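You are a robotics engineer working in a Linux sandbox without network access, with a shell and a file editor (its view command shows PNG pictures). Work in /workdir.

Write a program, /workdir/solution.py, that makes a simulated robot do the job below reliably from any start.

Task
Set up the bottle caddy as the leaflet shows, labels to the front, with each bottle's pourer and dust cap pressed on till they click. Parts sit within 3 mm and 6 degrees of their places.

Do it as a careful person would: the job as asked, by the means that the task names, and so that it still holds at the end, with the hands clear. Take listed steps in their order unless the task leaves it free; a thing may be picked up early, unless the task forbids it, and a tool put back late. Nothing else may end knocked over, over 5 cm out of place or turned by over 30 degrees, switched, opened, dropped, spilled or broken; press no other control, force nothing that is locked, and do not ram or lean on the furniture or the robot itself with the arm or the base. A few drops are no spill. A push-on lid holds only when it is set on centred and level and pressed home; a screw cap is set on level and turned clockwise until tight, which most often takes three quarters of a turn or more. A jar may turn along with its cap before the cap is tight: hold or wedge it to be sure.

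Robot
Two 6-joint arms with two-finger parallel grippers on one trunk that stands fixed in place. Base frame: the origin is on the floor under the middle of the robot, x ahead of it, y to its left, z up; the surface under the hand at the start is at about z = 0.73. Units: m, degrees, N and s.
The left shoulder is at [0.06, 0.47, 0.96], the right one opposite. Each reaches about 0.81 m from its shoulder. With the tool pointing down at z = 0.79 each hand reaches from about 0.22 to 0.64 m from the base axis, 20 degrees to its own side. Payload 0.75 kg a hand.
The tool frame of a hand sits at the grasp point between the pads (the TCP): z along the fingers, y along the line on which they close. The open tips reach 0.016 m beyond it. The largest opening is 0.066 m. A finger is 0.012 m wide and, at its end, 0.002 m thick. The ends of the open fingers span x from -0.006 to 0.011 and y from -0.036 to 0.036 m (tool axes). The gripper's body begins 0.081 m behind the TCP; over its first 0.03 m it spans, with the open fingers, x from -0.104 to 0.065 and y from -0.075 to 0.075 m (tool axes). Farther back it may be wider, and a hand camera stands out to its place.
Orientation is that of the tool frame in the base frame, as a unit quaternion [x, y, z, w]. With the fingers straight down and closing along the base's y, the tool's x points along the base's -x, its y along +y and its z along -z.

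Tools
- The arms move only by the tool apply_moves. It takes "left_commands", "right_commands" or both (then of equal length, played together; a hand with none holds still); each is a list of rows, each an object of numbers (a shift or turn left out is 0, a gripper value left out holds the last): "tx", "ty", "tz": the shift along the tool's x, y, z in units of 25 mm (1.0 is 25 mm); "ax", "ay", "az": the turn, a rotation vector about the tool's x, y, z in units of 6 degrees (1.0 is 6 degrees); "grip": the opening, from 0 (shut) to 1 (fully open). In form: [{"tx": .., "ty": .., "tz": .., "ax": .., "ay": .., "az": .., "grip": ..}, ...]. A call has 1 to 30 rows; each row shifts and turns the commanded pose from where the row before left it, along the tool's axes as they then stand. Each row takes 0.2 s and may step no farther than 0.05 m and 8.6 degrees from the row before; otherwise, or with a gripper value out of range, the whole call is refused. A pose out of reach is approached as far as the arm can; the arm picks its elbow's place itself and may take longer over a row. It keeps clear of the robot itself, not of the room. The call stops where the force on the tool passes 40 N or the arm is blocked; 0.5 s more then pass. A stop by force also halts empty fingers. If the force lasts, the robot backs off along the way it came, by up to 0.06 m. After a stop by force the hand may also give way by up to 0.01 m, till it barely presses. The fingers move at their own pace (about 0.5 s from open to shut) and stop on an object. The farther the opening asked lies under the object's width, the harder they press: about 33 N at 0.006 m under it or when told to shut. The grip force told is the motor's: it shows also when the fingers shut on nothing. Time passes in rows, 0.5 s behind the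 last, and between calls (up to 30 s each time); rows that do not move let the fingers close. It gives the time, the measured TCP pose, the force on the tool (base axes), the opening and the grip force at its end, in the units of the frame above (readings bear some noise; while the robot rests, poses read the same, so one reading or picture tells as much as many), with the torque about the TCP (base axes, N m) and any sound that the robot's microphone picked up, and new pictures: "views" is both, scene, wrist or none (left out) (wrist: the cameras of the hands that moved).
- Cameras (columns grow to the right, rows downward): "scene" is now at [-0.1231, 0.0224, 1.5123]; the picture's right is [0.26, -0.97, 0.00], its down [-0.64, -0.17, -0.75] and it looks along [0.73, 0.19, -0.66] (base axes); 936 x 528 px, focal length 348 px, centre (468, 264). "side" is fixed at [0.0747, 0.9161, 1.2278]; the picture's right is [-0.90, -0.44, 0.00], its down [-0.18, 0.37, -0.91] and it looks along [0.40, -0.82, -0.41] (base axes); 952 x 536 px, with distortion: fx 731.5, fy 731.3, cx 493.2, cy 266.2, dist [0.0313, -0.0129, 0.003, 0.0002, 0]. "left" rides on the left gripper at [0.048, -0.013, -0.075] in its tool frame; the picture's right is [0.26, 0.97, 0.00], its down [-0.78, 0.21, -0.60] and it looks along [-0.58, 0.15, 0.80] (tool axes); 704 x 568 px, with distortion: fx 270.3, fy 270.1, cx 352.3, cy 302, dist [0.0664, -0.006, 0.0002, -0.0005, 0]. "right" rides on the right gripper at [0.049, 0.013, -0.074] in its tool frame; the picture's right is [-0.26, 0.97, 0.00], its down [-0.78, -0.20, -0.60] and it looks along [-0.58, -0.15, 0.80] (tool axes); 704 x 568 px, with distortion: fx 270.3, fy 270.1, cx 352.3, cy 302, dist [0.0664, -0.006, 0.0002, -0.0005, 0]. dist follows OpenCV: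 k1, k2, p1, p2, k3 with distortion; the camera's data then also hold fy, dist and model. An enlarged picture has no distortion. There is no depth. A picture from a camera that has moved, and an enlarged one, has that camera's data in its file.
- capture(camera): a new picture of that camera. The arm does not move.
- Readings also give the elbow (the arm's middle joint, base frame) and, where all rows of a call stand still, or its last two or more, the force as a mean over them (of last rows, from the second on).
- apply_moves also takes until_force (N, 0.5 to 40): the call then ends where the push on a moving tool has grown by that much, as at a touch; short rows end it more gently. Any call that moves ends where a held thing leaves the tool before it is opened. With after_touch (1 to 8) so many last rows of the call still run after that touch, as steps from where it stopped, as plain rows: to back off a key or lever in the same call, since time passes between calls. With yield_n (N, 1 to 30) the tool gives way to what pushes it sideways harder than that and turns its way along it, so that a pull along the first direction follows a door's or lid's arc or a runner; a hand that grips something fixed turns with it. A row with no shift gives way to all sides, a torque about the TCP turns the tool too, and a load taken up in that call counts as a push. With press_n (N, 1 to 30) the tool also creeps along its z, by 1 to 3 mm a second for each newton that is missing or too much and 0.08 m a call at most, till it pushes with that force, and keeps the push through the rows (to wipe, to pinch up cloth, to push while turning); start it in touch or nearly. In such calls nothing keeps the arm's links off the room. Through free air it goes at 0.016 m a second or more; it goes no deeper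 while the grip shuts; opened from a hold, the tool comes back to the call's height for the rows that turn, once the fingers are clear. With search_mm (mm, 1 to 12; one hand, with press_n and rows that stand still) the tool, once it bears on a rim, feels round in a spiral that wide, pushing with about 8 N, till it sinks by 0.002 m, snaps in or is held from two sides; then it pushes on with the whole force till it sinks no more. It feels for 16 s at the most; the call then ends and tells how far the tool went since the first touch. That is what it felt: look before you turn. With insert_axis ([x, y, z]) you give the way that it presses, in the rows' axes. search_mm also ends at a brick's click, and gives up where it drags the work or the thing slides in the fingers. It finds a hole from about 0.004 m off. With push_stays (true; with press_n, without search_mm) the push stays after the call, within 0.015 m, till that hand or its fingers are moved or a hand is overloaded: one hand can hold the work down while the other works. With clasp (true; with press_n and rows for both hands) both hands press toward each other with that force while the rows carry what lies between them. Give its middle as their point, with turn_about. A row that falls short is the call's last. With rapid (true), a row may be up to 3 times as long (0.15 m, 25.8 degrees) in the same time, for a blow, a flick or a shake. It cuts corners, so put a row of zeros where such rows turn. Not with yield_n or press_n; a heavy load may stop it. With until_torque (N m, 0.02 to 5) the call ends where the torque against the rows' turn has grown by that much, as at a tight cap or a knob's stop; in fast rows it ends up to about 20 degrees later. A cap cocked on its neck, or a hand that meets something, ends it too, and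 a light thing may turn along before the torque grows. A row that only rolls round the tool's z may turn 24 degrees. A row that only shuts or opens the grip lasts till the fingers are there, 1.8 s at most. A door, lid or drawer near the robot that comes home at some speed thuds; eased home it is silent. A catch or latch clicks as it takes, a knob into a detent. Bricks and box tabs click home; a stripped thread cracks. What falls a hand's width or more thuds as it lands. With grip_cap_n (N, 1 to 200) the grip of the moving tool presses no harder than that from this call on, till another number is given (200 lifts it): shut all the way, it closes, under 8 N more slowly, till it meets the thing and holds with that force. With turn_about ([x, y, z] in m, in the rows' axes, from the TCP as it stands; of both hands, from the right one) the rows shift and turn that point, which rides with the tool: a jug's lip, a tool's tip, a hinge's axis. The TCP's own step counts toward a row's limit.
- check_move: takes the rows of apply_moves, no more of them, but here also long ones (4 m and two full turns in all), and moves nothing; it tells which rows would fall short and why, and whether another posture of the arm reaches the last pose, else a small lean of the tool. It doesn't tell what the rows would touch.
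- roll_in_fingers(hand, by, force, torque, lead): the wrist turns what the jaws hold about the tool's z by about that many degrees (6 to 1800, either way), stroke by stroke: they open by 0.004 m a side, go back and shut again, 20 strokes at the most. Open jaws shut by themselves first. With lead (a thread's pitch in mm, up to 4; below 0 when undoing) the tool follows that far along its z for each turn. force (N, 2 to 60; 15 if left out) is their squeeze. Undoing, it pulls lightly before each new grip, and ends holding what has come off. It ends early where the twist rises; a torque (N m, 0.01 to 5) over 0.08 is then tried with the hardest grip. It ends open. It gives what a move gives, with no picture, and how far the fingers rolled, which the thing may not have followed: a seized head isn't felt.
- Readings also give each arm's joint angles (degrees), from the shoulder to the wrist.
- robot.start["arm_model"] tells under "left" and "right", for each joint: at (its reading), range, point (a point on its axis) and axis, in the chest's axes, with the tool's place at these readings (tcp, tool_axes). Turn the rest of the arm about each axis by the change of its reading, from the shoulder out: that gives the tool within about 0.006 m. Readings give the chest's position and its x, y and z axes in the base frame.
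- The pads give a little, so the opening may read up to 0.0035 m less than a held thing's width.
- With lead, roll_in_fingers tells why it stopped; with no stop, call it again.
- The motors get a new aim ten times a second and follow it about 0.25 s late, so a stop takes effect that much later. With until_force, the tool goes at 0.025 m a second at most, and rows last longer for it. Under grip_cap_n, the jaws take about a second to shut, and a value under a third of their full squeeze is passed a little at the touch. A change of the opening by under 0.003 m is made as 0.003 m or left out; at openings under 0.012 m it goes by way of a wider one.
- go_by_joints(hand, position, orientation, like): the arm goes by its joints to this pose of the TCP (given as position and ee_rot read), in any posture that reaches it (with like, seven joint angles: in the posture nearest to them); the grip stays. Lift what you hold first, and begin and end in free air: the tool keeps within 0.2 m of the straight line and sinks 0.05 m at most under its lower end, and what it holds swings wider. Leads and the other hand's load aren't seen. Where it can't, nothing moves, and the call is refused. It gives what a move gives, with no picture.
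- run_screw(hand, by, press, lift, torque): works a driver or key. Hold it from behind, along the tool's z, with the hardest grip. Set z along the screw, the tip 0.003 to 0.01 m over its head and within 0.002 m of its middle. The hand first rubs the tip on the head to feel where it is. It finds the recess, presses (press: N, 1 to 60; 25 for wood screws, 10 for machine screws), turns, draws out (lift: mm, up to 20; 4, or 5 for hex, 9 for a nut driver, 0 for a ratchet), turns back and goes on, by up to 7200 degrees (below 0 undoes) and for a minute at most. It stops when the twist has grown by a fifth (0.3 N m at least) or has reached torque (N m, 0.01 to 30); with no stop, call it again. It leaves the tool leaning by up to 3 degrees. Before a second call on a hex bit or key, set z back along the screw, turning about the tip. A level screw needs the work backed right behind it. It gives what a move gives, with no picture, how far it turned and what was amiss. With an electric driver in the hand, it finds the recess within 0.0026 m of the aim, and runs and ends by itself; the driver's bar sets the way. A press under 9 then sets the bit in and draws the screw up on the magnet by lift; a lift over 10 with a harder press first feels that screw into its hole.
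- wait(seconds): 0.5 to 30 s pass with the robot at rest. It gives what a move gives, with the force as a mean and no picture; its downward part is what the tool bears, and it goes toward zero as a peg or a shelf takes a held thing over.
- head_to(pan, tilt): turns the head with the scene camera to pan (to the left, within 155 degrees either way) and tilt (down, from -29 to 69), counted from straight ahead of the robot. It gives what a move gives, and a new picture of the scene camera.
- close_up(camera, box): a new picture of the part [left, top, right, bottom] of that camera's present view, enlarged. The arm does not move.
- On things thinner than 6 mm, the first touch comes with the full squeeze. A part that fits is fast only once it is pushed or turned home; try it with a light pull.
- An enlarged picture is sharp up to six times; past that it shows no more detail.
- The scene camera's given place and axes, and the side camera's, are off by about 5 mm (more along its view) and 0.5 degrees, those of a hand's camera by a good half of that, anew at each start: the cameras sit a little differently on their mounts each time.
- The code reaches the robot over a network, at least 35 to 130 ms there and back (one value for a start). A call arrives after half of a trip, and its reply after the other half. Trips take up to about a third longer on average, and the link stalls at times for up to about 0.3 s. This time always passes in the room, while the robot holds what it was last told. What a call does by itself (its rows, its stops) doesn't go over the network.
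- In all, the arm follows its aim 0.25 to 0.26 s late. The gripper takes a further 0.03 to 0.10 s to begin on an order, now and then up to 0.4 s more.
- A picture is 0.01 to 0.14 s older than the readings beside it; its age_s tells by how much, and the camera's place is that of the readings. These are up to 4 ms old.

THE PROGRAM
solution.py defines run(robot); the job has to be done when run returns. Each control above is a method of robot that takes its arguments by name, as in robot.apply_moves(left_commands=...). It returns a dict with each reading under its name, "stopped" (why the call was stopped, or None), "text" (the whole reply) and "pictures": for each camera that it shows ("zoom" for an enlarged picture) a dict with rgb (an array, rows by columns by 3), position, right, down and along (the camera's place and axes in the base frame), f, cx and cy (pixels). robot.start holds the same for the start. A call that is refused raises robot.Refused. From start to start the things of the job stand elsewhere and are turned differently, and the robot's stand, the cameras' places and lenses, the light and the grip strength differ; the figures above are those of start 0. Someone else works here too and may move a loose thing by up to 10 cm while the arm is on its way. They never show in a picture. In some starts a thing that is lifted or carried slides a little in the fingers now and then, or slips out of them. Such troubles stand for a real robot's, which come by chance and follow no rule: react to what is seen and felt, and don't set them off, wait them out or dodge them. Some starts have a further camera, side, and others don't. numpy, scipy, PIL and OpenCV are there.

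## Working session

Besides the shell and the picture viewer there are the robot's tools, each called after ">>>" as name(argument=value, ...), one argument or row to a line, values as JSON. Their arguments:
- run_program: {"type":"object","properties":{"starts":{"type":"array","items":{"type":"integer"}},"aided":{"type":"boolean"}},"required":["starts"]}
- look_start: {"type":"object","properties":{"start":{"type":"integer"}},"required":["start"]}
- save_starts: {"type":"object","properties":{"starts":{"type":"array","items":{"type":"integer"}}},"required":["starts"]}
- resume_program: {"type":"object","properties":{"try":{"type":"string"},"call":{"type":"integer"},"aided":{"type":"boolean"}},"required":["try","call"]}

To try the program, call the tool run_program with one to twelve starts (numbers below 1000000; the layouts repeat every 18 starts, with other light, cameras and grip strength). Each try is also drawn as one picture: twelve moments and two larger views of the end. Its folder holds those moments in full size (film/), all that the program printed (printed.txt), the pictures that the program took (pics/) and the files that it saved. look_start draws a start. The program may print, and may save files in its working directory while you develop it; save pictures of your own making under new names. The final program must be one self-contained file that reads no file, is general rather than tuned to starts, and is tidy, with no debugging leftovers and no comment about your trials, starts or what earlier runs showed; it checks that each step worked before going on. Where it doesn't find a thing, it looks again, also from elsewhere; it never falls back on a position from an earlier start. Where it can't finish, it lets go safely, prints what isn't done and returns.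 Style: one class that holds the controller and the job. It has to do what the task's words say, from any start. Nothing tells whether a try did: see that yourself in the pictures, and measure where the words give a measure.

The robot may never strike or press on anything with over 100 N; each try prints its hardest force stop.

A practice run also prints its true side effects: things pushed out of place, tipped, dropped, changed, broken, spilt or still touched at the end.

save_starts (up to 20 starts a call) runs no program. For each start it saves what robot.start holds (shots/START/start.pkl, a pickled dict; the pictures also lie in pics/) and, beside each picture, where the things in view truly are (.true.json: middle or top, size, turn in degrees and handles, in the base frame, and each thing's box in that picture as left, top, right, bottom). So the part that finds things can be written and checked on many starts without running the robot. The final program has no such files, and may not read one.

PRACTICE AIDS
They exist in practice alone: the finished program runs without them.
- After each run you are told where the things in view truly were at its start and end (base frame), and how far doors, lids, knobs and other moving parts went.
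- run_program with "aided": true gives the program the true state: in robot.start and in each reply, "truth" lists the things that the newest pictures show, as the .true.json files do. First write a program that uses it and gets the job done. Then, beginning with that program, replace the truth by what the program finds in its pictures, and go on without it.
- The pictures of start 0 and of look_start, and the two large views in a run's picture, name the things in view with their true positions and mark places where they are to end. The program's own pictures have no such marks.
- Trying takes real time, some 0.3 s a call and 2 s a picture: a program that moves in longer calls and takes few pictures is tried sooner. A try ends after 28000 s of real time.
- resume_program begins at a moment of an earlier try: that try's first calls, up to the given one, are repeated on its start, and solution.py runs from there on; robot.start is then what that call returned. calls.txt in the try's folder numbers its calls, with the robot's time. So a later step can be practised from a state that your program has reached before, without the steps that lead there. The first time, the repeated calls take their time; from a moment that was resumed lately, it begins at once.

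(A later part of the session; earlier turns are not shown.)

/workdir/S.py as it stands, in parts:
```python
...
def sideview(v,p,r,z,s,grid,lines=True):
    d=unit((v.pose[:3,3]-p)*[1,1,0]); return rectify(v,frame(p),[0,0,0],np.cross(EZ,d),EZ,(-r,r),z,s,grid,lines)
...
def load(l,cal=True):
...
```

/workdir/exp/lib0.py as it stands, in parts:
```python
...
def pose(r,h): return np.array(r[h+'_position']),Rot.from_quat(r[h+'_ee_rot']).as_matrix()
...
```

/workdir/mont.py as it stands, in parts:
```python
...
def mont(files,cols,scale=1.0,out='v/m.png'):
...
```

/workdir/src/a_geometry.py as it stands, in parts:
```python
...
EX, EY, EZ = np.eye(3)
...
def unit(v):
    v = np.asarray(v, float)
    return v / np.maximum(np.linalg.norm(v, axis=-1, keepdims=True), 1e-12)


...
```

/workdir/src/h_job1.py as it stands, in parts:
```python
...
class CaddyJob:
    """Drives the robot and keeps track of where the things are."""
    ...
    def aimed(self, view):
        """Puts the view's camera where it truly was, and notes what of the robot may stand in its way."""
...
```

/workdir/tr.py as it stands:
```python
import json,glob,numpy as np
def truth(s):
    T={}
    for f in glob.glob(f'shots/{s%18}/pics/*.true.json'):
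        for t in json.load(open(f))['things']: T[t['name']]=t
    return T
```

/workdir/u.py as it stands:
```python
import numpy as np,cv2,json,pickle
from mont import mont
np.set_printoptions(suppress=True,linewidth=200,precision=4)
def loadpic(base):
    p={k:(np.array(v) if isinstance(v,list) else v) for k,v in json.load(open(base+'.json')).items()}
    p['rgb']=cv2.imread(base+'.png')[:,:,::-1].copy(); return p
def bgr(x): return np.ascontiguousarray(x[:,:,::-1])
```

>>> run_program(
  starts=[6],
  aided=true,
)

```text
start 6: the program ran to its end; ended at 663 s after 466 calls; force stops 0; side effects: none; picture: runs/010_start6/film.png
truly, at the start (base frame, m): bottle caddy middle [0.493, 0.029, 0.748], turned -111.0 degrees; square vermouth bottle middle [0.619, 0.394, 0.794], turned -113.0 degrees; square red bitter bottle middle [0.385, 0.252, 0.794], turned 29.0 degrees; square pimento dram bottle middle [0.595, 0.268, 0.794], turned -42.0 degrees; large thimble measure middle [0.332, 0.131, 0.75], turned 121.0 degrees; small thimble measure middle [0.394, 0.346, 0.745], turned 154.0 degrees; green pourer middle [0.482, -0.198, 0.774], turned -83.0 degrees; green dust cap middle [0.566, -0.261, 0.742], turned -104.0 degrees; red pourer middle [0.542, -0.19, 0.774], turned -83.0 degrees; red dust cap middle [0.343, -0.186, 0.742], turned -69.0 degrees; yellow pourer middle [0.423, -0.205, 0.774], turned -83.0 degrees; yellow dust cap middle [0.502, -0.286, 0.742], turned -71.0 degrees; pourer holder middle [0.482, -0.198, 0.742], turned -83.0 degrees; leaflet middle [0.73, -0.042, 0.863], turned -84.0 degrees
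truly, at the end (base frame, m): bottle caddy middle [0.493, 0.029, 0.748], turned -111.0 degrees; square vermouth bottle middle [0.619, 0.394, 0.794], turned -113.0 degrees; square red bitter bottle middle [0.385, 0.252, 0.794], turned 29.0 degrees; square pimento dram bottle middle [0.48, -0.003, 0.804], turned -111.0 degrees; large thimble measure middle [0.473, -0.066, 0.774], turned 79.0 degrees; small thimble measure middle [0.394, 0.346, 0.745], turned 154.0 degrees; green pourer middle [0.481, -0.199, 0.774], turned -82.0 degrees; green dust cap middle [0.566, -0.261, 0.742], turned -104.0 degrees; red pourer middle [0.541, -0.191, 0.774], turned -82.0 degrees; red dust cap middle [0.343, -0.186, 0.742], turned -69.0 degrees; yellow pourer middle [0.48, -0.003, 0.884], turned -66.0 degrees; yellow dust cap middle [0.48, -0.003, 0.917], turned -105.0 degrees; green mailer left inner wall middle [0.255, -0.673, 0.731], turned to 0.0 degrees (shut 90.0, open 0.0); green mailer left wall top middle [0.255, -0.703, 0.731], turned to 0.0 degrees (shut 90.0, open 0.0); cherry pick middle [0.395, 0.589, 0.753], turned -90.0 degrees; green mailer left outer wall middle [0.255, -0.734, 0.731], turned to -0.0 degrees (shut 90.0, open 0.0)
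truly, parts that move: green mailer left inner wall turns from 90 (shut) to 0 (open) degrees: 0 at the start, 0 to 0 on the way, 0 at the end; green mailer left wall top turns from 90 (shut) to 0 (open) degrees: 0 at the start, 0 to 0 on the way, 0 at the end; green mailer left outer wall turns from 90 (shut) to 0 (open) degrees: -0 at the start, -0 to -0 on the way, -0 at the end; green mailer left front ear turns from 90 (shut) to 0 (open) degrees: -0 at the start, -0 to -0 on the way, -0 at the end
 tilt 1 age 0 gap 0.0329 F [-9.6, 15.8, 0.4]
  settle 16 [-0.2   0.5   0.34] [ 0.33 -0.11 -0.01] trim [ 1.34 -1.54  3.15]
   ready 421 [-0.2   0.5   4.34] [ 0.33 -0.11 -0.01] F [-10.1, 15.5, 3.3] 0.0329
   push0 422 [-0.67  1.07 -0.2 ] [ 0.63  0.01 -0.01] F [-10.3, 14.0, 3.5] 0.0329
   push2 423 [-0.6   0.92 -0.2 ] [ 0.53  0.05 -0.01] F [-6.0, 8.8, 4.8] 0.0329
  in 425 true-own [0.07 0.73 0.2 ] yaw 0 tilt 1 age 0 gap 0.0329 F [-6.0, 8.8, 4.8]
   eased 426 [-0.6   0.92 -0.2 ] [ 0.53  0.05 -0.01] F [-7.0, 9.9, 3.2] 0.0329
   opened 427 [-0.4   0.92 -0.2 ] [ 0.53  0.05 -0.01] F [-6.4, 10.1, 3.4] 0.051
  left 430 true-own [-0.52  1.57  0.  ] yaw -134 tilt 0 age 0 gap 0.051 F [0.2, -1.9, -8.8]
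  fit [-0.27  0.91 -0.03  0.    0.   -0.03] 0.6812714549133546
large measure right tilt -18 final True
  hover 436 true-own [-0.25  0.67  0.03] yaw -134 tilt 0 age 0 gap 0.051 F [2.0, 2.9, 4.7]
  fit [-0.47  0.06  0.06  0.   -0.    0.02] 0.617232782318457
  settle 1 [ 0.17  0.05 -1.  ] [ 0.17  0.18 -0.11] trim [0. 0. 0.]
  down 438 true-own [ 0.22  0.61 -0.03] yaw -134 tilt 0 age 0 gap 0.051 F [0.6, -1.5, 4.1]
  closed 0.0335 26.9 [ 0.01 -0.01 -0.22  0.06 -0.15 -0.03]
  lifted [-0.26 -0.65 -4.1  -0.53  0.26  0.1 ]
  lifted 441 true-own [ 0.76  1.51 -0.15] yaw -134 tilt 1 age 0 gap 0.0335 F [2.5, 3.7, -7.4]
  above 444 true-own [ 0.78  1.06 -0.03] yaw -134 tilt 1 age 0 gap 0.0335 F [0.2, 0.2, 5.1]
  fit [ 0.3  -0.02  0.8   0.06 -0.08  0.  ] 0.7970463990605587
  settle 7 [ 0.29 -0.23 -0.91] [-0.16  0.2  -0.21] trim [-1.99  1.76  3.48]
   ready 451 [ 0.29 -0.23 13.09] [-0.16  0.2  -0.21] F [3.6, 2.1, 3.2] 0.0335
  ready 453 true-own [ 0.15  0.47 -1.09] yaw -134 tilt 0 age 0 gap 0.0335 F [3.6, 2.1, 3.2]
   z10 454 [ 0.21 -0.05 11.96] [-0.15  0.07 -0.41] F [3.0, 1.8, 5.2] 0.0335
   z6 455 [-0.62 -0.66  7.76] [-0.18  0.22 -0.41] F [2.8, 2.7, 4.2] 0.0335
   z2 456 [-0.38 -0.48  4.26] [-0.18  0.21 -0.43] F [3.0, 1.8, 5.1] 0.0335
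   push0 457 [-0.35 -0.59  1.85] [-0.19  0.24 -0.6 ] F [3.2, 2.4, 4.0] 0.0335
   push2 458 [-0.93 -0.74 -0.85] [-0.09  0.09 -0.24] F [3.7, 3.3, 4.2] 0.0335
  in 460 true-own [ 0.4   1.   -1.15] yaw -134 tilt 0 age 0 gap 0.0335 F [3.7, 3.3, 4.2]
   eased 461 [-0.93 -0.74 -0.85] [-0.09  0.09 -0.24] F [-0.7, -0.8, 3.3] 0.0335
   opened 462 [-0.93 -0.74 -0.85] [-0.09  0.09 -0.24] F [-0.4, -1.1, 3.4] 0.0514
  left 465 true-own [-0.48  0.35 -2.  ] yaw -170 tilt 0 age 0 gap 0.0514 F [-0.5, 0.5, -8.1]
  fit [-0.75 -0.68 -0.69  0.    0.    0.01] 0.756098770929285
```

```bash
cd /workdir && head -n 175 runs/010_start6/printed.txt | sed -E 's/ +/ /g; s/([0-9]\.[0-9]{2})[0-9]{5,}/\1/; s/age 0 //'
```

```text
gauge [ 2.48 2.57 0.83 0. 0. -0.03]
yellow bottle left tilt 0 final False
 hover 72 true-own [ 0.3 -0.63 -0.02] yaw 0 tilt 0 gap 0.043 F [-28.0, 10.8, -3.6]
 fit [ 0.11 -0.3 -0.01 0. -0. -0.18] 0.63
 settle 10 [ 0.2 0.29 -0.08] [ 0.05 0.27 -0.07] trim [1.38 3.23 1.53]
 down 83 true-own [ 0.19 -0.33 -0.01] yaw 0 tilt 0 gap 0.043 F [7.8, -2.5, 4.0]
 closed 0.0269 27.2 [ 0.02 0.19 -2.68 -0.01 -0.11 -0.02]
 lifted [ 1.95 -0.83 1.07 -0.1 -0.06 -0.1 ]
 lifted 86 true-own [1.25 1.12 0.15] yaw 0 tilt 0 gap 0.0269 F [-2.5, 0.3, -10.1]
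 above 89 true-own [0.6 0.07 0.93] yaw 0 tilt 0 gap 0.0269 F [1.8, -2.0, 3.0]
 fit [0.31 0.36 0.33 0.27 0.05 1.29] 0.62
 settle 16 [ 0.9 -1.76 2.28] [ 0.4 0.13 -0.33] trim [ 0.19 -0.95 2.5 ]
 ready 105 [ 0.9 -1.76 6.28] [ 0.4 0.13 -0.33] F [-0.6, 0.7, 1.3] 0.0269
 push0 106 [ 0.07 -0.3 -0.82] [ 0.32 0.05 -0.29] F [1.2, -3.1, 2.5] 0.0269
 push2 107 [-0.03 0.01 -0.82] [ 0.32 0.06 -0.37] F [-9.5, 13.4, 1.3] 0.0269
 in 109 true-own [0.42 0.05 0.82] yaw -1 tilt 0 gap 0.0269 F [-9.5, 13.4, 1.3]
 eased 110 [-0.11 -0.02 -0.84] [ 0.39 0.14 -0.36] F [2.6, -4.2, 4.3] 0.0269
 opened 111 [ 0.17 -0.29 -0.82] [ 0.32 0.06 -0.36] F [2.9, -2.4, 2.9] 0.0428
 left 114 true-own [ 0.48 -1.42 0. ] yaw 0 tilt 0 gap 0.0428 F [-0.1, 0.0, -8.1]
 fit [-0.26 -1.37 -0.03 0. -0. 0.75] 0.68
yellow bottle right tilt 18 final True
 hover 119 true-own [ 0.74 -0.05 0.03] yaw -1 tilt 0 gap 0.043 F [-7.0, -16.7, 0.3]
 fit [ 0.1 0.27 -0.07 0. -0. 0.18] 0.59
 settle 16 [-0.28 -0.63 -0.94] [-0.68 0.13 0.18] trim [-0.98 0.68 7.93]
 down 136 true-own [ 0.64 -0.32 0.1 ] yaw -1 tilt 0 gap 0.043 F [-1.9, -4.5, 0.0]
 closed 0.026 26.6 [-0.1 0.1 -0. -0. 0. 0. ]
 lifted [ 0.29 2.29 4.64 -0.01 -0.08 0.34]
 lifted 139 true-own [0.77 0.19 0.5 ] yaw -1 tilt 1 gap 0.026 F [1.3, 0.6, -11.3]
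 above 142 true-own [ 0.4 -0.63 -0.54] yaw -1 tilt 1 gap 0.026 F [11.5, 13.6, 0.6]
 fit [-0.06 0.36 -0.29 0.47 0.11 0.29] 0.65
 settle 7 [0.03 0.26 0.38] [-0.01 0.26 0.06] trim [ 0.36 -0.78 3.66]
 ready 149 [ 0.03 0.26 28.38] [-0.01 0.26 0.06] F [-1.9, -1.6, -10.3] 0.026
 ready 151 true-own [ 0.63 -0.39 0.64] yaw -1 tilt 1 gap 0.026 F [-1.9, -1.6, -10.3]
 z24 152 [ 0.46 0.24 22.76] [ 0.1 0.06 -0.03] F [2.4, 2.1, -7.1] 0.026
 z20 153 [ 1.41 0.34 21.65] [ 0.15 -0.04 -0.05] F [-5.0, -4.2, -3.1] 0.026
 z16 154 [ 1.03 0.32 19.45] [ 0.15 -0.04 -0.08] F [-9.3, -10.3, 0.3] 0.026
 z12 155 [ 1.03 2.03 15.36] [ 0.3 -0.11 -0.05] F [1.0, 2.4, 2.3] 0.026
 z8 156 [ 0.79 1.46 10.37] [ 0.23 -0.02 0.02] F [1.2, 3.2, 3.6] 0.026
 z4 157 [0.83 1.63 7.27] [ 0.23 -0.02 -0. ] F [1.7, 3.1, 3.9] 0.026
 push0 158 [-0.15 -0.3 -0.62] [-0.1 0.31 0.07] F [3.1, 5.1, 3.2] 0.026
 push2 159 [-0.32 -0.24 -1.92] [-0.12 0.3 0.16] F [-10.5, -10.4, 0.9] 0.026
 in 161 true-own [-0.07 0.99 -0.06] yaw -1 tilt 1 gap 0.026 F [-10.5, -10.4, 0.9]
 eased 162 [ 0.29 1.43 -2.1 ] [0.25 0.09 0.2 ] F [13.7, 16.9, 7.9] 0.0262
 opened 163 [-0.43 -0.19 -2.6 ] [-0.01 0.36 0.06] F [-5.7, -5.4, 1.2] 0.0433
 left 166 true-own [ 0.91 0.6 -2. ] yaw -1 tilt 0 gap 0.0433 F [-1.0, -1.3, -6.8]
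 fit [-0.36 0.14 -1.25 0. 0. 0.19] 0.65
yellow pourer right tilt 0 final False
 hover 171 true-own [0.7 1.28 0.06] yaw 0 tilt 0 gap 0.0462 F [-11.3, -8.4, 2.8]
 fit [ 1.56 0.1 -0.33 0. -0. -0.06] 0.42
 settle 16 [-0.14 -0.09 -0.84] [-0.31 -0.12 0.14] trim [ 0.45 -0.71 2.55]
 down 188 true-own [-0.86 1.18 0.39] yaw 0 tilt 0 gap 0.0462 F [3.1, 3.8, 3.3]
 closed 0.0276 27.6 [-0.2 -0.3 -0.2 -0. -0. -0. ]
 lifted [ 0.45 -1.49 -0.2 -0.36 0.31 0.33]
 lifted 191 true-own [-0.68 -0.67 0.54] yaw 0 tilt 0 gap 0.0276 F [-0.5, -0.6, -8.9]
 above 194 true-own [ 0.56 -0.04 0.27] yaw 0 tilt 0 gap 0.0276 F [-5.7, -12.0, 1.9]
 fit [ 0.89 -0.3 -0.23 0.42 0.76 -0.04] 0.58
 side 197 true-own [-0.81 0.53 0.5 ] yaw 0 tilt 0 gap 0.0276 F [-5.7, -12.2, 1.3]
 settle 10 [ 0.37 0.04 -0.7 ] [-0.42 -0.01 0.02] trim [-1.98 0.23 3.04]
 ready 209 [0.37 0.04 3.3 ] [-0.42 -0.01 0.02] F [3.0, 6.2, 3.3] 0.0276
 push0 210 [0.07 0.91 1.9 ] [-0.11 -0.1 -0. ] F [2.8, 4.3, 4.3] 0.0276
 push2 211 [-0.2 0.11 0.3 ] [-0.11 -0.11 0.13] F [1.9, 4.2, 3.7] 0.0276
 in 213 true-own [-0.88 0.81 0.71] yaw 0 tilt 0 gap 0.0276 F [1.9, 4.2, 3.7]
 eased 214 [-0.2 0.11 0.3 ] [-0.11 -0.11 0.13] F [-0.7, -0.9, 3.1] 0.0276
 opened 215 [-0.19 0.09 0.26] [-0.26 -0.32 0.13] F [1.5, -1.0, 3.4] 0.0447
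 left 218 true-own [-0.52 0.58 0. ] yaw 52 tilt 0 gap 0.0447 F [-0.3, 0.5, -7.1]
 fit [-0.39 0.08 -0.04 0. 0. -0.02] 0.46
yellow pourer right tilt 18 final True
 hover 223 true-own [-0.13 0.5 0.04] yaw 52 tilt 0 gap 0.0447 F [-7.1, -14.2, 2.4]
 fit [ 0.45 0.01 -0.11 0. 0. -0.02] 0.39
 settle 12 [ 0.26 -0.22 -0.28] [-0.7 0.49 0.19] trim [0.94 1.09 9.94]
 down 236 true-own [-0.58 0.49 0.15] yaw 52 tilt 0 gap 0.0447 F [4.3, 8.8, 0.2]
 closed 0.0274 27.7 [ 0.33 -0.26 -0.44 0.03 -0.25 -0.14]
 lifted [ 1.21 1.25 6.28 -0.22 0.04 0.04]
 lifted 239 true-own [ 0.88 -0.12 0.16] yaw 52 tilt 1 gap 0.0274 F [-0.2, -0.5, -9.3]
 above 242 true-own [ 0.99 -1.13 -0.42] yaw 51 tilt 1 gap 0.0274 F [-18.0, -20.4, -5.7]
 fit [ 1.31 -0.58 0.37 0.05 0.16 -0. ] 0.68
 settle 4 [ 0.02 -0.08 -0.42] [-0.25 0.36 0.35] trim [-0.38 -0.8 4.7 ]
 ready 246 [ 0.02 -0.08 22.58] [-0.25 0.36 0.35] F [21.6, 25.4, 1.0] 0.0274
 ready 248 true-own [ 0.12 -0.18 -0.33] yaw 51 tilt 1 gap 0.0274 F [21.6, 25.4, 1.0]
 z19 249 [ 0.3 -0.81 15.48] [-0.25 0.36 0.27] F [20.5, 24.1, -0.1] 0.0274
 z15 250 [ 0.61 -0.3 15.79] [-0.04 0.22 0.26] F [12.3, 11.9, 1.7] 0.0274
 z11 251 [ 0.91 -0.19 13.48] [0.02 0.13 0.13] F [-15.8, -18.2, -4.1] 0.0274
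 z7 252 [ 1.06 -0.32 8.88] [0.02 0.13 0.08] F [-7.2, -7.9, 0.7] 0.0274
 z3 253 [ 0.92 -0.06 6.29] [-0.05 0.22 0.18] F [0.4, -1.2, 4.6] 0.0274
 push0 254 [ 0.94 -0.36 2.58] [0.02 0.12 0.02] F [3.4, 4.4, 5.1] 0.0274
 push3 255 [ 0.19 -1.51 -0.52] [-0.26 0.35 0.11] F [-12.9, -14.8, 1.4] 0.0274
 push6 256 [ 0.29 -1.51 -0.52] [-0.26 0.35 0.12] F [7.6, 8.2, 7.4] 0.0274
 push10 257 [-0.35 -2.25 -0.61] [-0.37 0.55 0.14] F [-7.7, -7.4, 5.9] 0.0274
 push15 258 [-0.61 -2.97 -0.7 ] [-0.42 0.65 0.14] F [17.6, 18.8, 16.3] 0.0274
 push20 259 [-1.5 -4.38 -0.61] [-0.43 0.64 0.12] F [17.4, 18.9, 22.6] 0.0274
 push25 260 [-2.75 -7.01 -1.42] [-1.07 1.08 0.18] F [13.7, 14.9, 26.9] 0.0274
 push30 261 [-3.24 -8.54 -1.72] [-1.34 1.34 0.14] F [5.6, 4.9, 30.0] 0.0274
 in 263 true-own [-1.23 -0.4 -0.02] yaw 51 tilt 5 gap 0.0274 F [5.6, 4.9, 30.0]
 eased 264 [-0.42 -3.64 -2.14] [-0.69 0.63 0.21] F [-14.3, -17.3, 0.2] 0.0274
 opened 265 [-0.08 -2.74 -1.32] [-0.54 0.59 0.23] F [-13.8, -17.6, -0.6] 0.0454
 left 268 true-own [ 1.27 1.46 -2.75] yaw 45 tilt 0 gap 0.0454 F [-13.5, -15.6, -3.9]
 fit [ 0.2 0.92 -2.95 -0. 0. -0.01] 0.66
yellow cap right tilt 9 final False
 hover 273 true-own [-1.11 1.28 0.01] yaw 0 tilt 0 gap 0.0314 F [-11.2, -5.8, 4.4]
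 fit [ 0. 0.32 0.06 -0. -0. 0.19] 0.76
 settle 6 [-0.12 -0.09 -0.56] [-0.49 0.81 -0.05] trim [2.35 0.34 7.86]
 down 280 true-own [-1.11 0.96 -0.06] yaw 0 tilt 0 gap 0.0314 F [-8.6, -3.9, 0.3]
 closed 0.0136 26.7 [0.02 0.01 0.02 0.1 0.01 0.26]
 lifted [ 2.48 1.08 3.17 -0.18 0.43 0.19]
 lifted 283 true-own [-0.62 0.86 0.23] yaw 0 tilt 0 gap 0.0136 F [-1.1, -0.9, -9.3]
 above 287 true-own [-0.02 0.41 0.39] yaw -22 tilt 1 gap 0.0136 F [-2.5, -4.7, 5.0]
 fit [-0.28 -0.29 0.56 -0.08 0.07 -0. ] 0.96
 settle 9 [-0.08 0.03 -0.63] [-0.49 0.18 0.08] trim [-1.6 2.58 4.94]
 ready 296 [-0.08 0.03 3.37] [-0.49 0.18 0.08] F [-8.9, -17.7, 3.6] 0.0136
 push0 297 [-0.47 -0.84 -0.24] [-0.65 0.22 0.06] F [-8.2, -17.4, 5.1] 0.0136
 push2 298 [ 0.22 0.87 -0.16] [-0.24 -0.08 0.05] F [2.2, 5.6, 4.7] 0.0136
 in 300 true-own [0.39 0.78 0.16] yaw -22 tilt 1 gap 0.0136 F [2.2, 5.6, 4.7]
 eased 301 [ 0.22 0.87 -0.16] [-0.24 -0.08 0.05] F [-6.3, -15.7, 3.9] 0.0136
 opened 302 [-0.2 1.62 0.05] [-0.13 -0.02 -0.04] F [1.6, 2.0, 3.6] 0.0307
 left 305 true-own [0.48 1.57 0. ] yaw 42 tilt 0 gap 0.0307 F [-0.9, 0.0, -8.0]
 fit [ 0.4 0.58 0.01 -0. -0. 0.05] 0.86
yellow cap right tilt 27 final True
 hover 310 true-own [ 0.08 1. -0.01] yaw 42 tilt 0 gap 0.0307 F [-6.3, -13.5, 4.6]
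 fit [-0.06 0.12 0.21 0. -0. 0.07] 0.62
 settle 16 [ 0.48 -0.6 -0.38] [-0.66 0.69 0.16] trim [ 1.29 0.31 13.66]
 down 327 true-own [ 0.14 0.87 -0.22] yaw 42 tilt 0 gap 0.0307 F [7.0, 10.1, -2.7]
 closed 0.0134 26.7 [-0.38 0.12 0.02 0.1 0.06 0.1 ]
 lifted [ 2.01 0.51 10.63 -0.06 0.07 0.03]
 lifted 330 true-own [ 1.22 0.9 -0.21] yaw 41 tilt 1 gap 0.0134 F [9.2, 12.5, -8.6]
 above 333 true-own [ 0.65 -0.14 -0.59] yaw 41 tilt 1 gap 0.0134 F [2.1, 3.5, 5.6]
 fit [ 0.08 -0.29 0.56 -0.02 -0.01 -0. ] 0.92
 settle 16 [-0.2 0.25 1.53] [-0.48 0.33 -0.01] trim [-0.28 1.6 7.23]
 ready 349 [-0.2 0.25 24.53] [-0.48 0.33 -0.01] F [-12.0, -13.6, -2.4] 0.0134
 ready 351 true-own [ 0.41 0.18 -1.32] yaw 41 tilt 0 gap 0.0134 F [-12.0, -13.6, -2.4]
 z19 352 [ 1.01 1.09 24.81] [-0.23 -0.07 -0.12] F [1.8, 3.1, 5.1] 0.0134
 z15 353 [ 1.58 1.91 22.54] [-0.1 -0.13 -0.03] F [1.9, 2.0, 5.8] 0.0134
 z11 354 [ 1.38 1.16 16.63] [-0.09 -0.12 -0.19] F [2.6, 2.8, 5.7] 0.0134
 z7 355 [ 1.29 1.18 13.3 ] [-0.24 -0.08 -0.23] F [-0.4, -1.7, 4.3] 0.0134
 z3 356 [1.69 1.69 9.82] [-0.09 -0.12 -0.25] F [2.3, 1.3, 5.5] 0.0134
 push0 357 [1.65 1.45 6.02] [-0.1 -0.13 -0.28] F [1.9, 1.3, 5.8] 0.0134
 push3 358 [1.69 2.18 5.4 ] [ 0.24 -0.1 -0.09] F [5.4, 5.4, 11.0] 0.0134
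 push6 359 [0.65 0.58 5.65] [-0.12 0.11 -0.14] F [0.4, 0.4, 10.2] 0.0134
 push10 360 [-0.72 -0.85 5.57] [-0.42 0.61 -0.02] F [-7.2, -9.4, 8.3] 0.0134
 push15 361 [-1.18 -2.05 4.73] [-0.73 0.69 -0.05] F [5.4, 6.4, 16.0] 0.0134
 push20 362 [-1.51 -3.78 4.9 ] [-0.64 1.01 -0.03] F [9.7, 10.2, 24.0] 0.0134
 push25 363 [-4.13 -8.3 -1.09] [-1.64 1.67 -0.18] F [10.3, 9.3, 27.7] 0.0132
 push30 364 [ -8.46 -15.17 -20.52] [-3.92 3.67 0.21] F [5.1, 2.1, 25.2] 0.0097
 in 366 true-own [ 2.96 3.89 24.77] yaw 43 tilt 4 gap 0.0097 F [5.1, 2.1, 25.2]
 eased 367 [-1.18 -2.16 -9.76] [-1.21 1.21 0.06] F [-5.9, -8.6, -0.7] 0.0094
 opened 368 [-0.99 -1.06 -9.43] [-0.88 1.11 0.04] F [-6.3, -7.1, -1.2] 0.0314
 left 371 true-own [0.08 0.53 4.21] yaw 6 tilt 0 gap 0.0314 F [1.0, 0.7, -7.5]
 fit [ 0.08 0.21 5.09 0. -0. -0.14] 0.74
large measure left tilt 0 final False
 hover 376 true-own [0.22 0.43 0. ] yaw 0 tilt 0 gap 0.051 F [1.1, -2.3, 5.7]
 fit [-0.12 -0.15 0.05 -0. -0. -0.06] 0.72
 settle 16 [ 0.32 0.83 -1.17] [ 0.26 0.15 -0. ] trim [ 0.33 -1.18 3.6 ]
 down 393 true-own [ 0.34 0.58 -0.04] yaw 0 tilt 0 gap 0.051 F [0.7, 1.0, 0.8]
 closed 0.0329 26.8 [-0.2 0.2 -0. -0. 0. -0. ]
 lifted [ 1.45 -0.97 1.04 0.51 0.25 -0. ]
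 lifted 396 true-own [1.07 1.46 0.72] yaw 0 tilt 1 gap 0.0329 F [0.1, 1.3, -9.6]
 above 399 true-own [0.38 1.35 0.06] yaw 0 tilt 1 gap 0.0329 F [-9.3, 17.2, 2.0]
 fit [ 0.26 0.2 -0.15 -0.05 0.11 0.01] 0.77
 side 403 true-own [0.08 1.14 0.21] yaw 0 tilt 1 gap 0.0329 F [-9.6, 15.8, 0.4]
 settle 16 [-0.2 0.5 0.34] [ 0.33 -0.11 -0.01] trim [ 1.34 -1.54 3.15]
 ready 421 [-0.2 0.5 4.34] [ 0.33 -0.11 -0.01] F [-10.1, 15.5, 3.3] 0.0329
 push0 422 [-0.67 1.07 -0.2 ] [ 0.63 0.01 -0.01] F [-10.3, 14.0, 3.5] 0.0329
 push2 423 [-0.6 0.92 -0.2 ] [ 0.53 0.05 -0.01] F [-6.0, 8.8, 4.8] 0.0329
 in 425 true-own [0.07 0.73 0.2 ] yaw 0 tilt 1 gap 0.0329 F [-6.0, 8.8, 4.8]
 eased 426 [-0.6 0.92 -0.2 ] [ 0.53 0.05 -0.01] F [-7.0, 9.9, 3.2] 0.0329
 opened 427 [-0.4 0.92 -0.2 ] [ 0.53 0.05 -0.01] F [-6.4, 10.1, 3.4] 0.051
 left 430 true-own [-0.52 1.57 0. ] yaw -134 tilt 0 gap 0.051 F [0.2, -1.9, -8.8]
 fit [-0.27 0.91 -0.03 0. 0. -0.03] 0.68
large measure right tilt -18 final True
 hover 436 true-own [-0.25 0.67 0.03] yaw -134 tilt 0 gap 0.051 F [2.0, 2.9, 4.7]
 fit [-0.47 0.06 0.06 0. -0. 0.02] 0.61
 settle 1 [ 0.17 0.05 -1. ] [ 0.17 0.18 -0.11] trim [0. 0. 0.]
 down 438 true-own [ 0.22 0.61 -0.03] yaw -134 tilt 0 gap 0.051 F [0.6, -1.5, 4.1]
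 closed 0.0335 26.9 [ 0.01 -0.01 -0.22 0.06 -0.15 -0.03]
 lifted [-0.26 -0.65 -4.1 -0.53 0.26 0.1 ]
 lifted 441 true-own [ 0.76 1.51 -0.15] yaw -134 tilt 1 gap 0.0335 F [2.5, 3.7, -7.4]
```

```bash
cd /workdir && cat >> S.py <<'EOF'
def data(run):
    D=pickle.load(open(glob.glob(f'/workdir/runs/{run}*')[0]+'/data.pkl','rb')); D['V']=[Record(**d) for d in D['V']]
    for v in D['V']:
        v.rgb=cv2.imdecode(v.rgb,1); CaddyJob.aimed(Record(errors=D['errors'],cameras={v.camera:v}),v)
    return Record(**D)
EOF
./py -c "
from S import *
D=data('010'); print(list(D.log[300][2]))
for n,k,r in D.log:
    ex=[l for l in r['text'].split('\n') if not l.startswith(('left_','right_','time_s','chest','head pan'))]
    if ex and k=='apply_moves': print(n,ex)
print(D.log[255][2]['text'])
mont([bgr(v.rgb) for v in D.V if v.tag[0] in('side','ready')],4,.5,'v/a.png')
" | head -70
```

```text
['stopped', 'text', 'time_s', 'left_position', 'left_ee_rot', 'left_force', 'left_moment', 'left_finger_gap', 'left_grasp_force', 'left_joint angles', 'left_elbow', 'right_position', 'right_ee_rot', 'right_force', 'right_moment', 'right_finger_gap', 'right_grasp_force', 'right_joint angles', 'right_elbow', "right joints allow a turn about the tool's z of", 'chest position', 'chest axes', 'head pan, tilt']
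7 ["left joints allow a turn about the tool's z of: [150.0, -190.0]"]
9 ["left joints allow a turn about the tool's z of: [170.0, -170.0]"]
11 ["left joints allow a turn about the tool's z of: [240.0, -100.0]"]
13 ["left joints allow a turn about the tool's z of: [250.0, -90.0]"]
15 ["left joints allow a turn about the tool's z of: [270.0, -80.0]"]
17 ["left joints allow a turn about the tool's z of: [180.0, -160.0]"]
19 ["left joints allow a turn about the tool's z of: [180.0, -160.0]"]
21 ["left joints allow a turn about the tool's z of: [160.0, -180.0]"]
23 ["left joints allow a turn about the tool's z of: [50.0, -290.0]"]
25 ["left joints allow a turn about the tool's z of: [30.0, -310.0]"]
27 ["left joints allow a turn about the tool's z of: [60.0, -290.0]"]
29 ["left joints allow a turn about the tool's z of: [120.0, -230.0]"]
31 ["left joints allow a turn about the tool's z of: [250.0, -100.0]"]
32 ["left joints allow a turn about the tool's z of: [320.0, -20.0]"]
34 ["left joints allow a turn about the tool's z of: [200.0, -150.0]"]
35 ["left joints allow a turn about the tool's z of: [170.0, -170.0]"]
37 ["left joints allow a turn about the tool's z of: [170.0, -170.0]"]
38 ["right joints allow a turn about the tool's z of: [190.0, -150.0]"]
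40 ["right joints allow a turn about the tool's z of: [180.0, -170.0]"]
42 ["right joints allow a turn about the tool's z of: [100.0, -240.0]"]
44 ["right joints allow a turn about the tool's z of: [90.0, -250.0]"]
46 ["right joints allow a turn about the tool's z of: [80.0, -270.0]"]
48 ["right joints allow a turn about the tool's z of: [160.0, -180.0]"]
50 ["right joints allow a turn about the tool's z of: [160.0, -180.0]"]
52 ["right joints allow a turn about the tool's z of: [180.0, -160.0]"]
54 ["right joints allow a turn about the tool's z of: [290.0, -50.0]"]
56 ["right joints allow a turn about the tool's z of: [310.0, -30.0]"]
58 ["right joints allow a turn about the tool's z of: [290.0, -60.0]"]
60 ["right joints allow a turn about the tool's z of: [220.0, -120.0]"]
62 ["right joints allow a turn about the tool's z of: [100.0, -250.0]"]
63 ["right joints allow a turn about the tool's z of: [20.0, -320.0]"]
65 ["right joints allow a turn about the tool's z of: [150.0, -200.0]"]
66 ["right joints allow a turn about the tool's z of: [170.0, -170.0]"]
68 ["right joints allow a turn about the tool's z of: [170.0, -170.0]"]
69 ["left joints allow a turn about the tool's z of: [170.0, -170.0]"]
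70 ["left joints allow a turn about the tool's z of: [180.0, -160.0]"]
73 ["left joints allow a turn about the tool's z of: [180.0, -160.0]"]
74 ["left joints allow a turn about the tool's z of: [180.0, -160.0]"]
75 ["left joints allow a turn about the tool's z of: [180.0, -160.0]"]
76 ["left joints allow a turn about the tool's z of: [180.0, -160.0]"]
77 ["left joints allow a turn about the tool's z of: [180.0, -160.0]"]
78 ["left joints allow a turn about the tool's z of: [180.0, -160.0]"]
79 ["left joints allow a turn about the tool's z of: [180.0, -160.0]"]
80 ["left joints allow a turn about the tool's z of: [180.0, -160.0]"]
81 ["left joints allow a turn about the tool's z of: [180.0, -160.0]"]
82 ["left joints allow a turn about the tool's z of: [180.0, -160.0]"]
84 ["left joints allow a turn about the tool's z of: [180.0, -160.0]"]
85 ["left joints allow a turn about the tool's z of: [180.0, -160.0]"]
87 ["left joints allow a turn about the tool's z of: [150.0, -190.0]"]
90 ["left joints allow a turn about the tool's z of: [150.0, -190.0]"]
91 ["left joints allow a turn about the tool's z of: [150.0, -190.0]"]
92 ["left joints allow a turn about the tool's z of: [150.0, -190.0]"]
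93 ["left joints allow a turn about the tool's z of: [150.0, -190.0]"]
94 ["left joints allow a turn about the tool's z of: [150.0, -190.0]"]
95 ["left joints allow a turn about the tool's z of: [150.0, -190.0]"]
96 ["left joints allow a turn about the tool's z of: [150.0, -190.0]"]
97 ["left joints allow a turn about the tool's z of: [150.0, -190.0]"]
98 ["left joints allow a turn about the tool's z of: [150.0, -190.0]"]
99 ["left joints allow a turn about the tool's z of: [150.0, -190.0]"]
100 ["left joints allow a turn about the tool's z of: [150.0, -190.0]"]
101 ["left joints allow a turn about the tool's z of: [150.0, -190.0]"]
102 ["left joints allow a turn about the tool's z of: [150.0, -190.0]"]
103 ["left joints allow a turn about the tool's z of: [150.0, -190.0]"]
104 ["left joints allow a turn about the tool's z of: [150.0, -190.0]"]
105 ["left joints allow a turn about the tool's z of: [150.0, -190.0]"]
106 ["left joints allow a turn about the tool's z of: [150.0, -190.0]"]
107 ["left joints allow a turn about the tool's z of: [150.0, -190.0]"]
110 ["left joints allow a turn about the tool's z of: [150.0, -190.0]"]
111 ["left joints allow a turn about the tool's z of: [150.0, -190.0]"]Traceback (most recent call last):
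  File "<string>", line 6, in <module>
    if ex and k=='apply_moves': print(n,ex)
                                ~~~~~^^^^^^
BrokenPipeError: [Errno 32] Broken pipe
```

View /workdir/v/a.png

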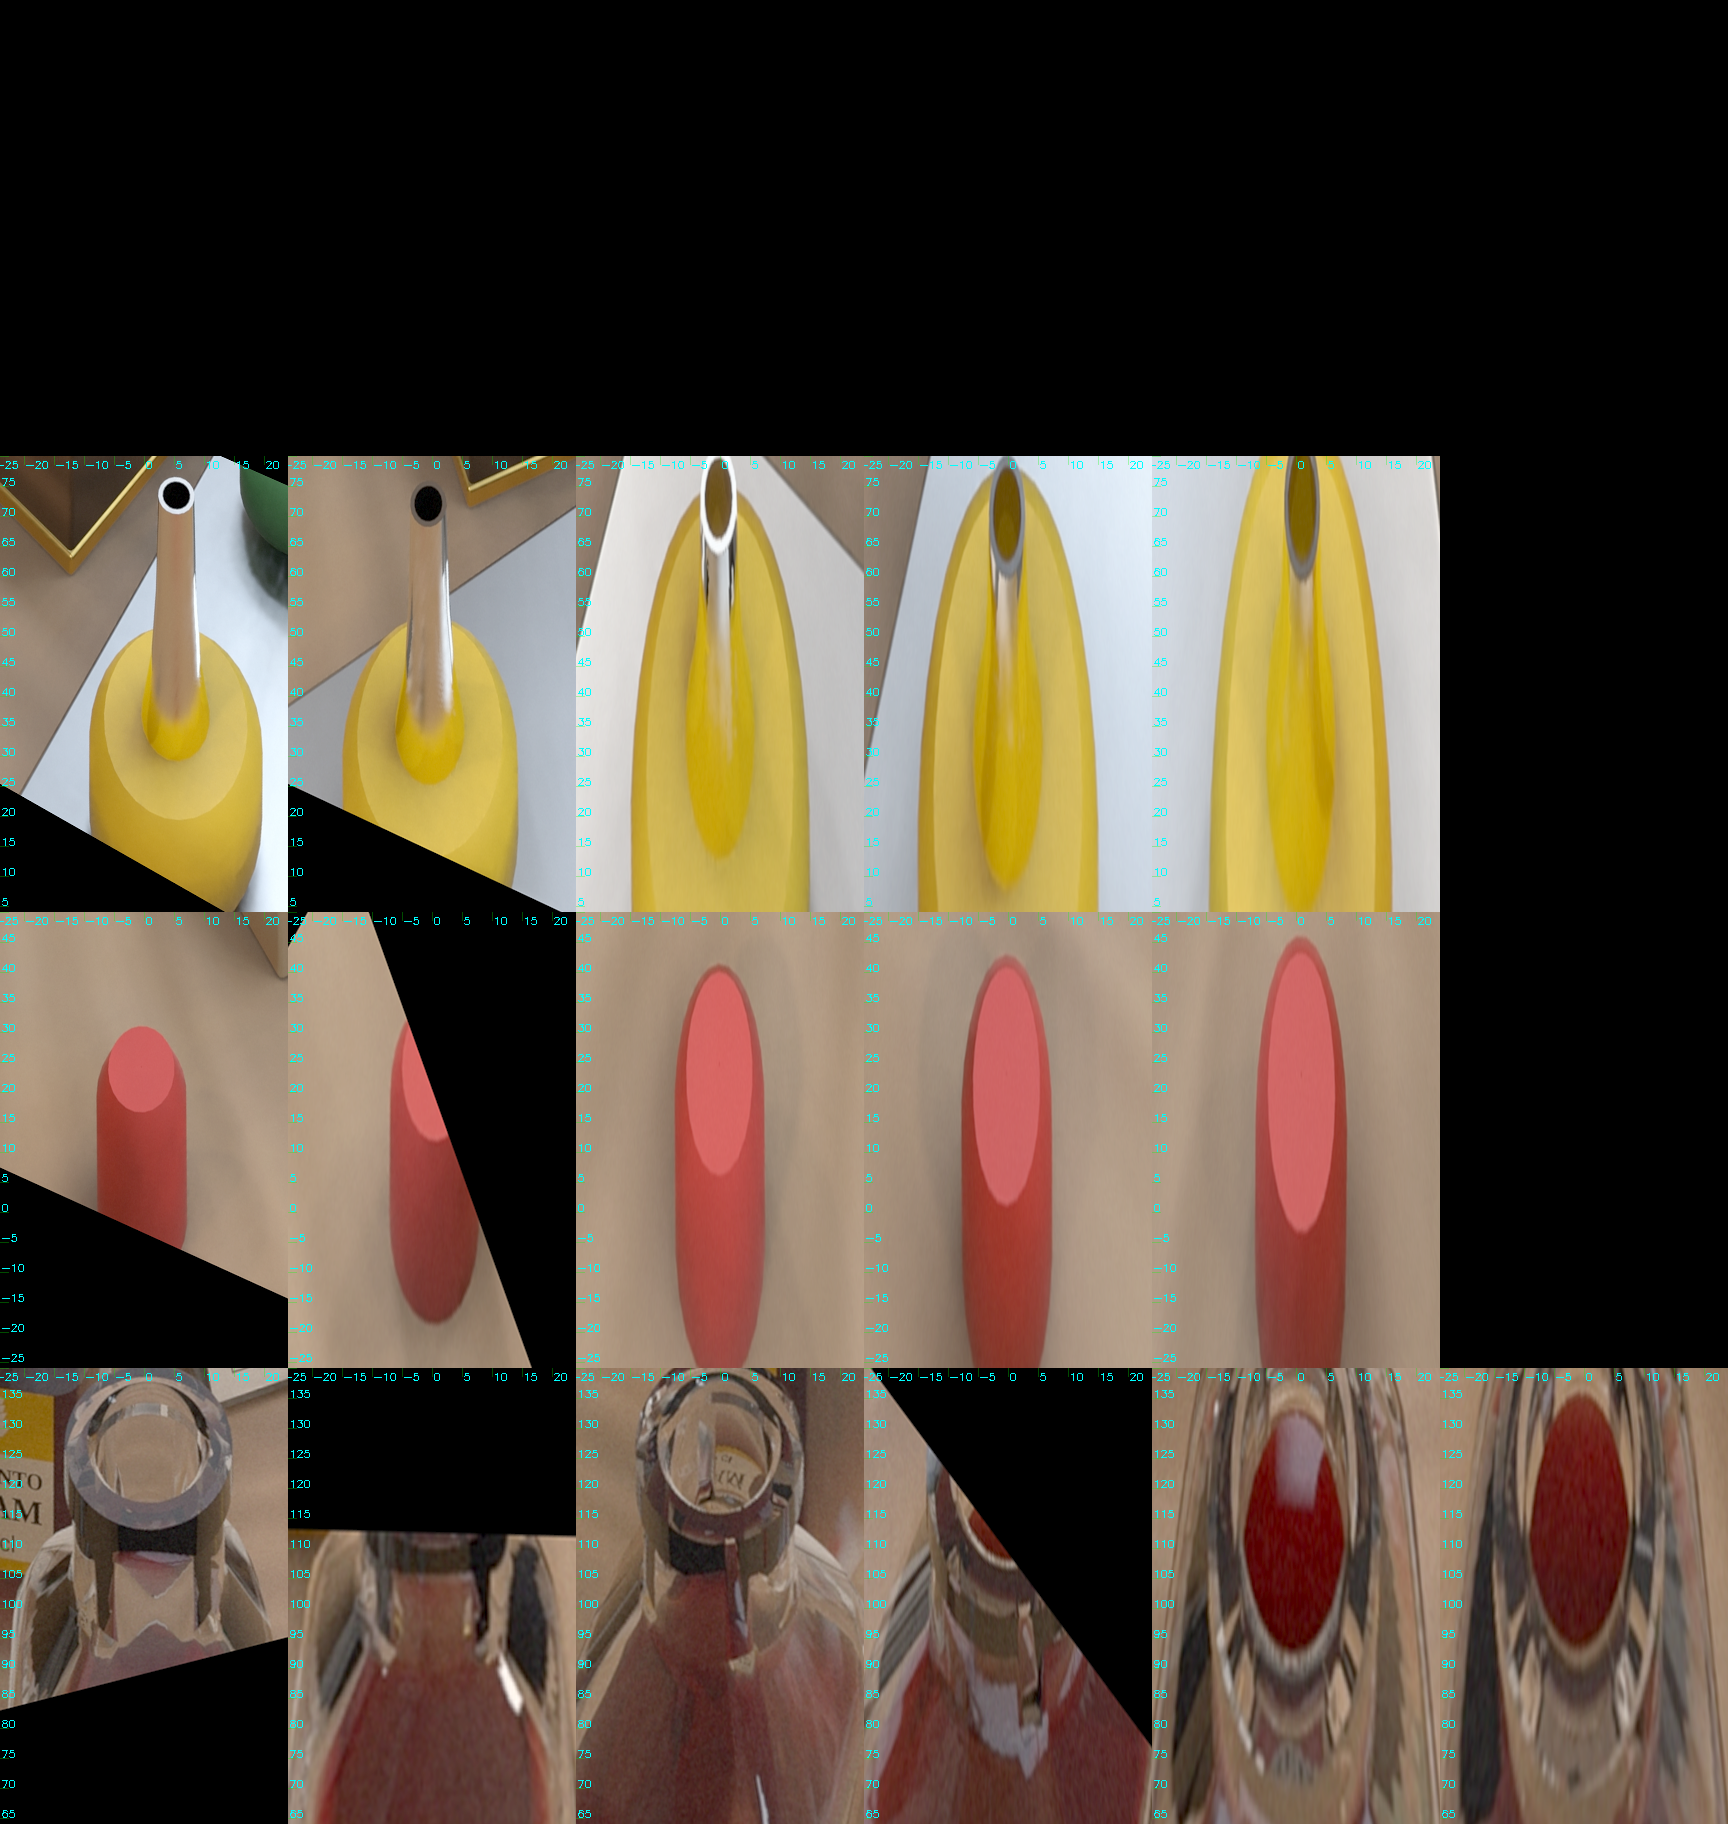

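```bash
cd /workdir && ./py -c "
from S import *
D=data('010')
for n,k,r in D.log:
    ex=[l for l in r['text'].split('\n') if not l.startswith(('left','right','time_s','chest','head pan'))]
    if ex and k=='apply_moves': print(n,ex,[x for x in r if x not in D.log[300][2]])
ims=[]
for v in D.V:
    if v.tag[0]=='side': ims.append(sideview(v,v.thing[:3,3],24,(80,-6),8,5,False)); print(v.tag,np.degrees(np.arcsin(unit(v.pose[:3,3]-v.thing[:3,3]-.03*EZ)[2])))
ims+=[cv2.resize(bgr(v.rgb),None,fx=.55,fy=.55) for v in D.V if v.tag[0] in('ready',) and v.camera!='scene']
mont(ims[:2]+[np.vstack(ims[2:4]),np.vstack(ims[4:6])],4,1,'v/b.png')
"
```

```text
260 ['heard: snap'] ['left_mean force', 'right_mean force', 'heard']
361 ['heard: snap'] ['left_mean force', 'right_mean force', 'heard']
367 ['heard: pop'] ['heard']
('side', 'yellow pourer') 7.940203921610052
('side', 'large measure') 0.6506652820943741
```

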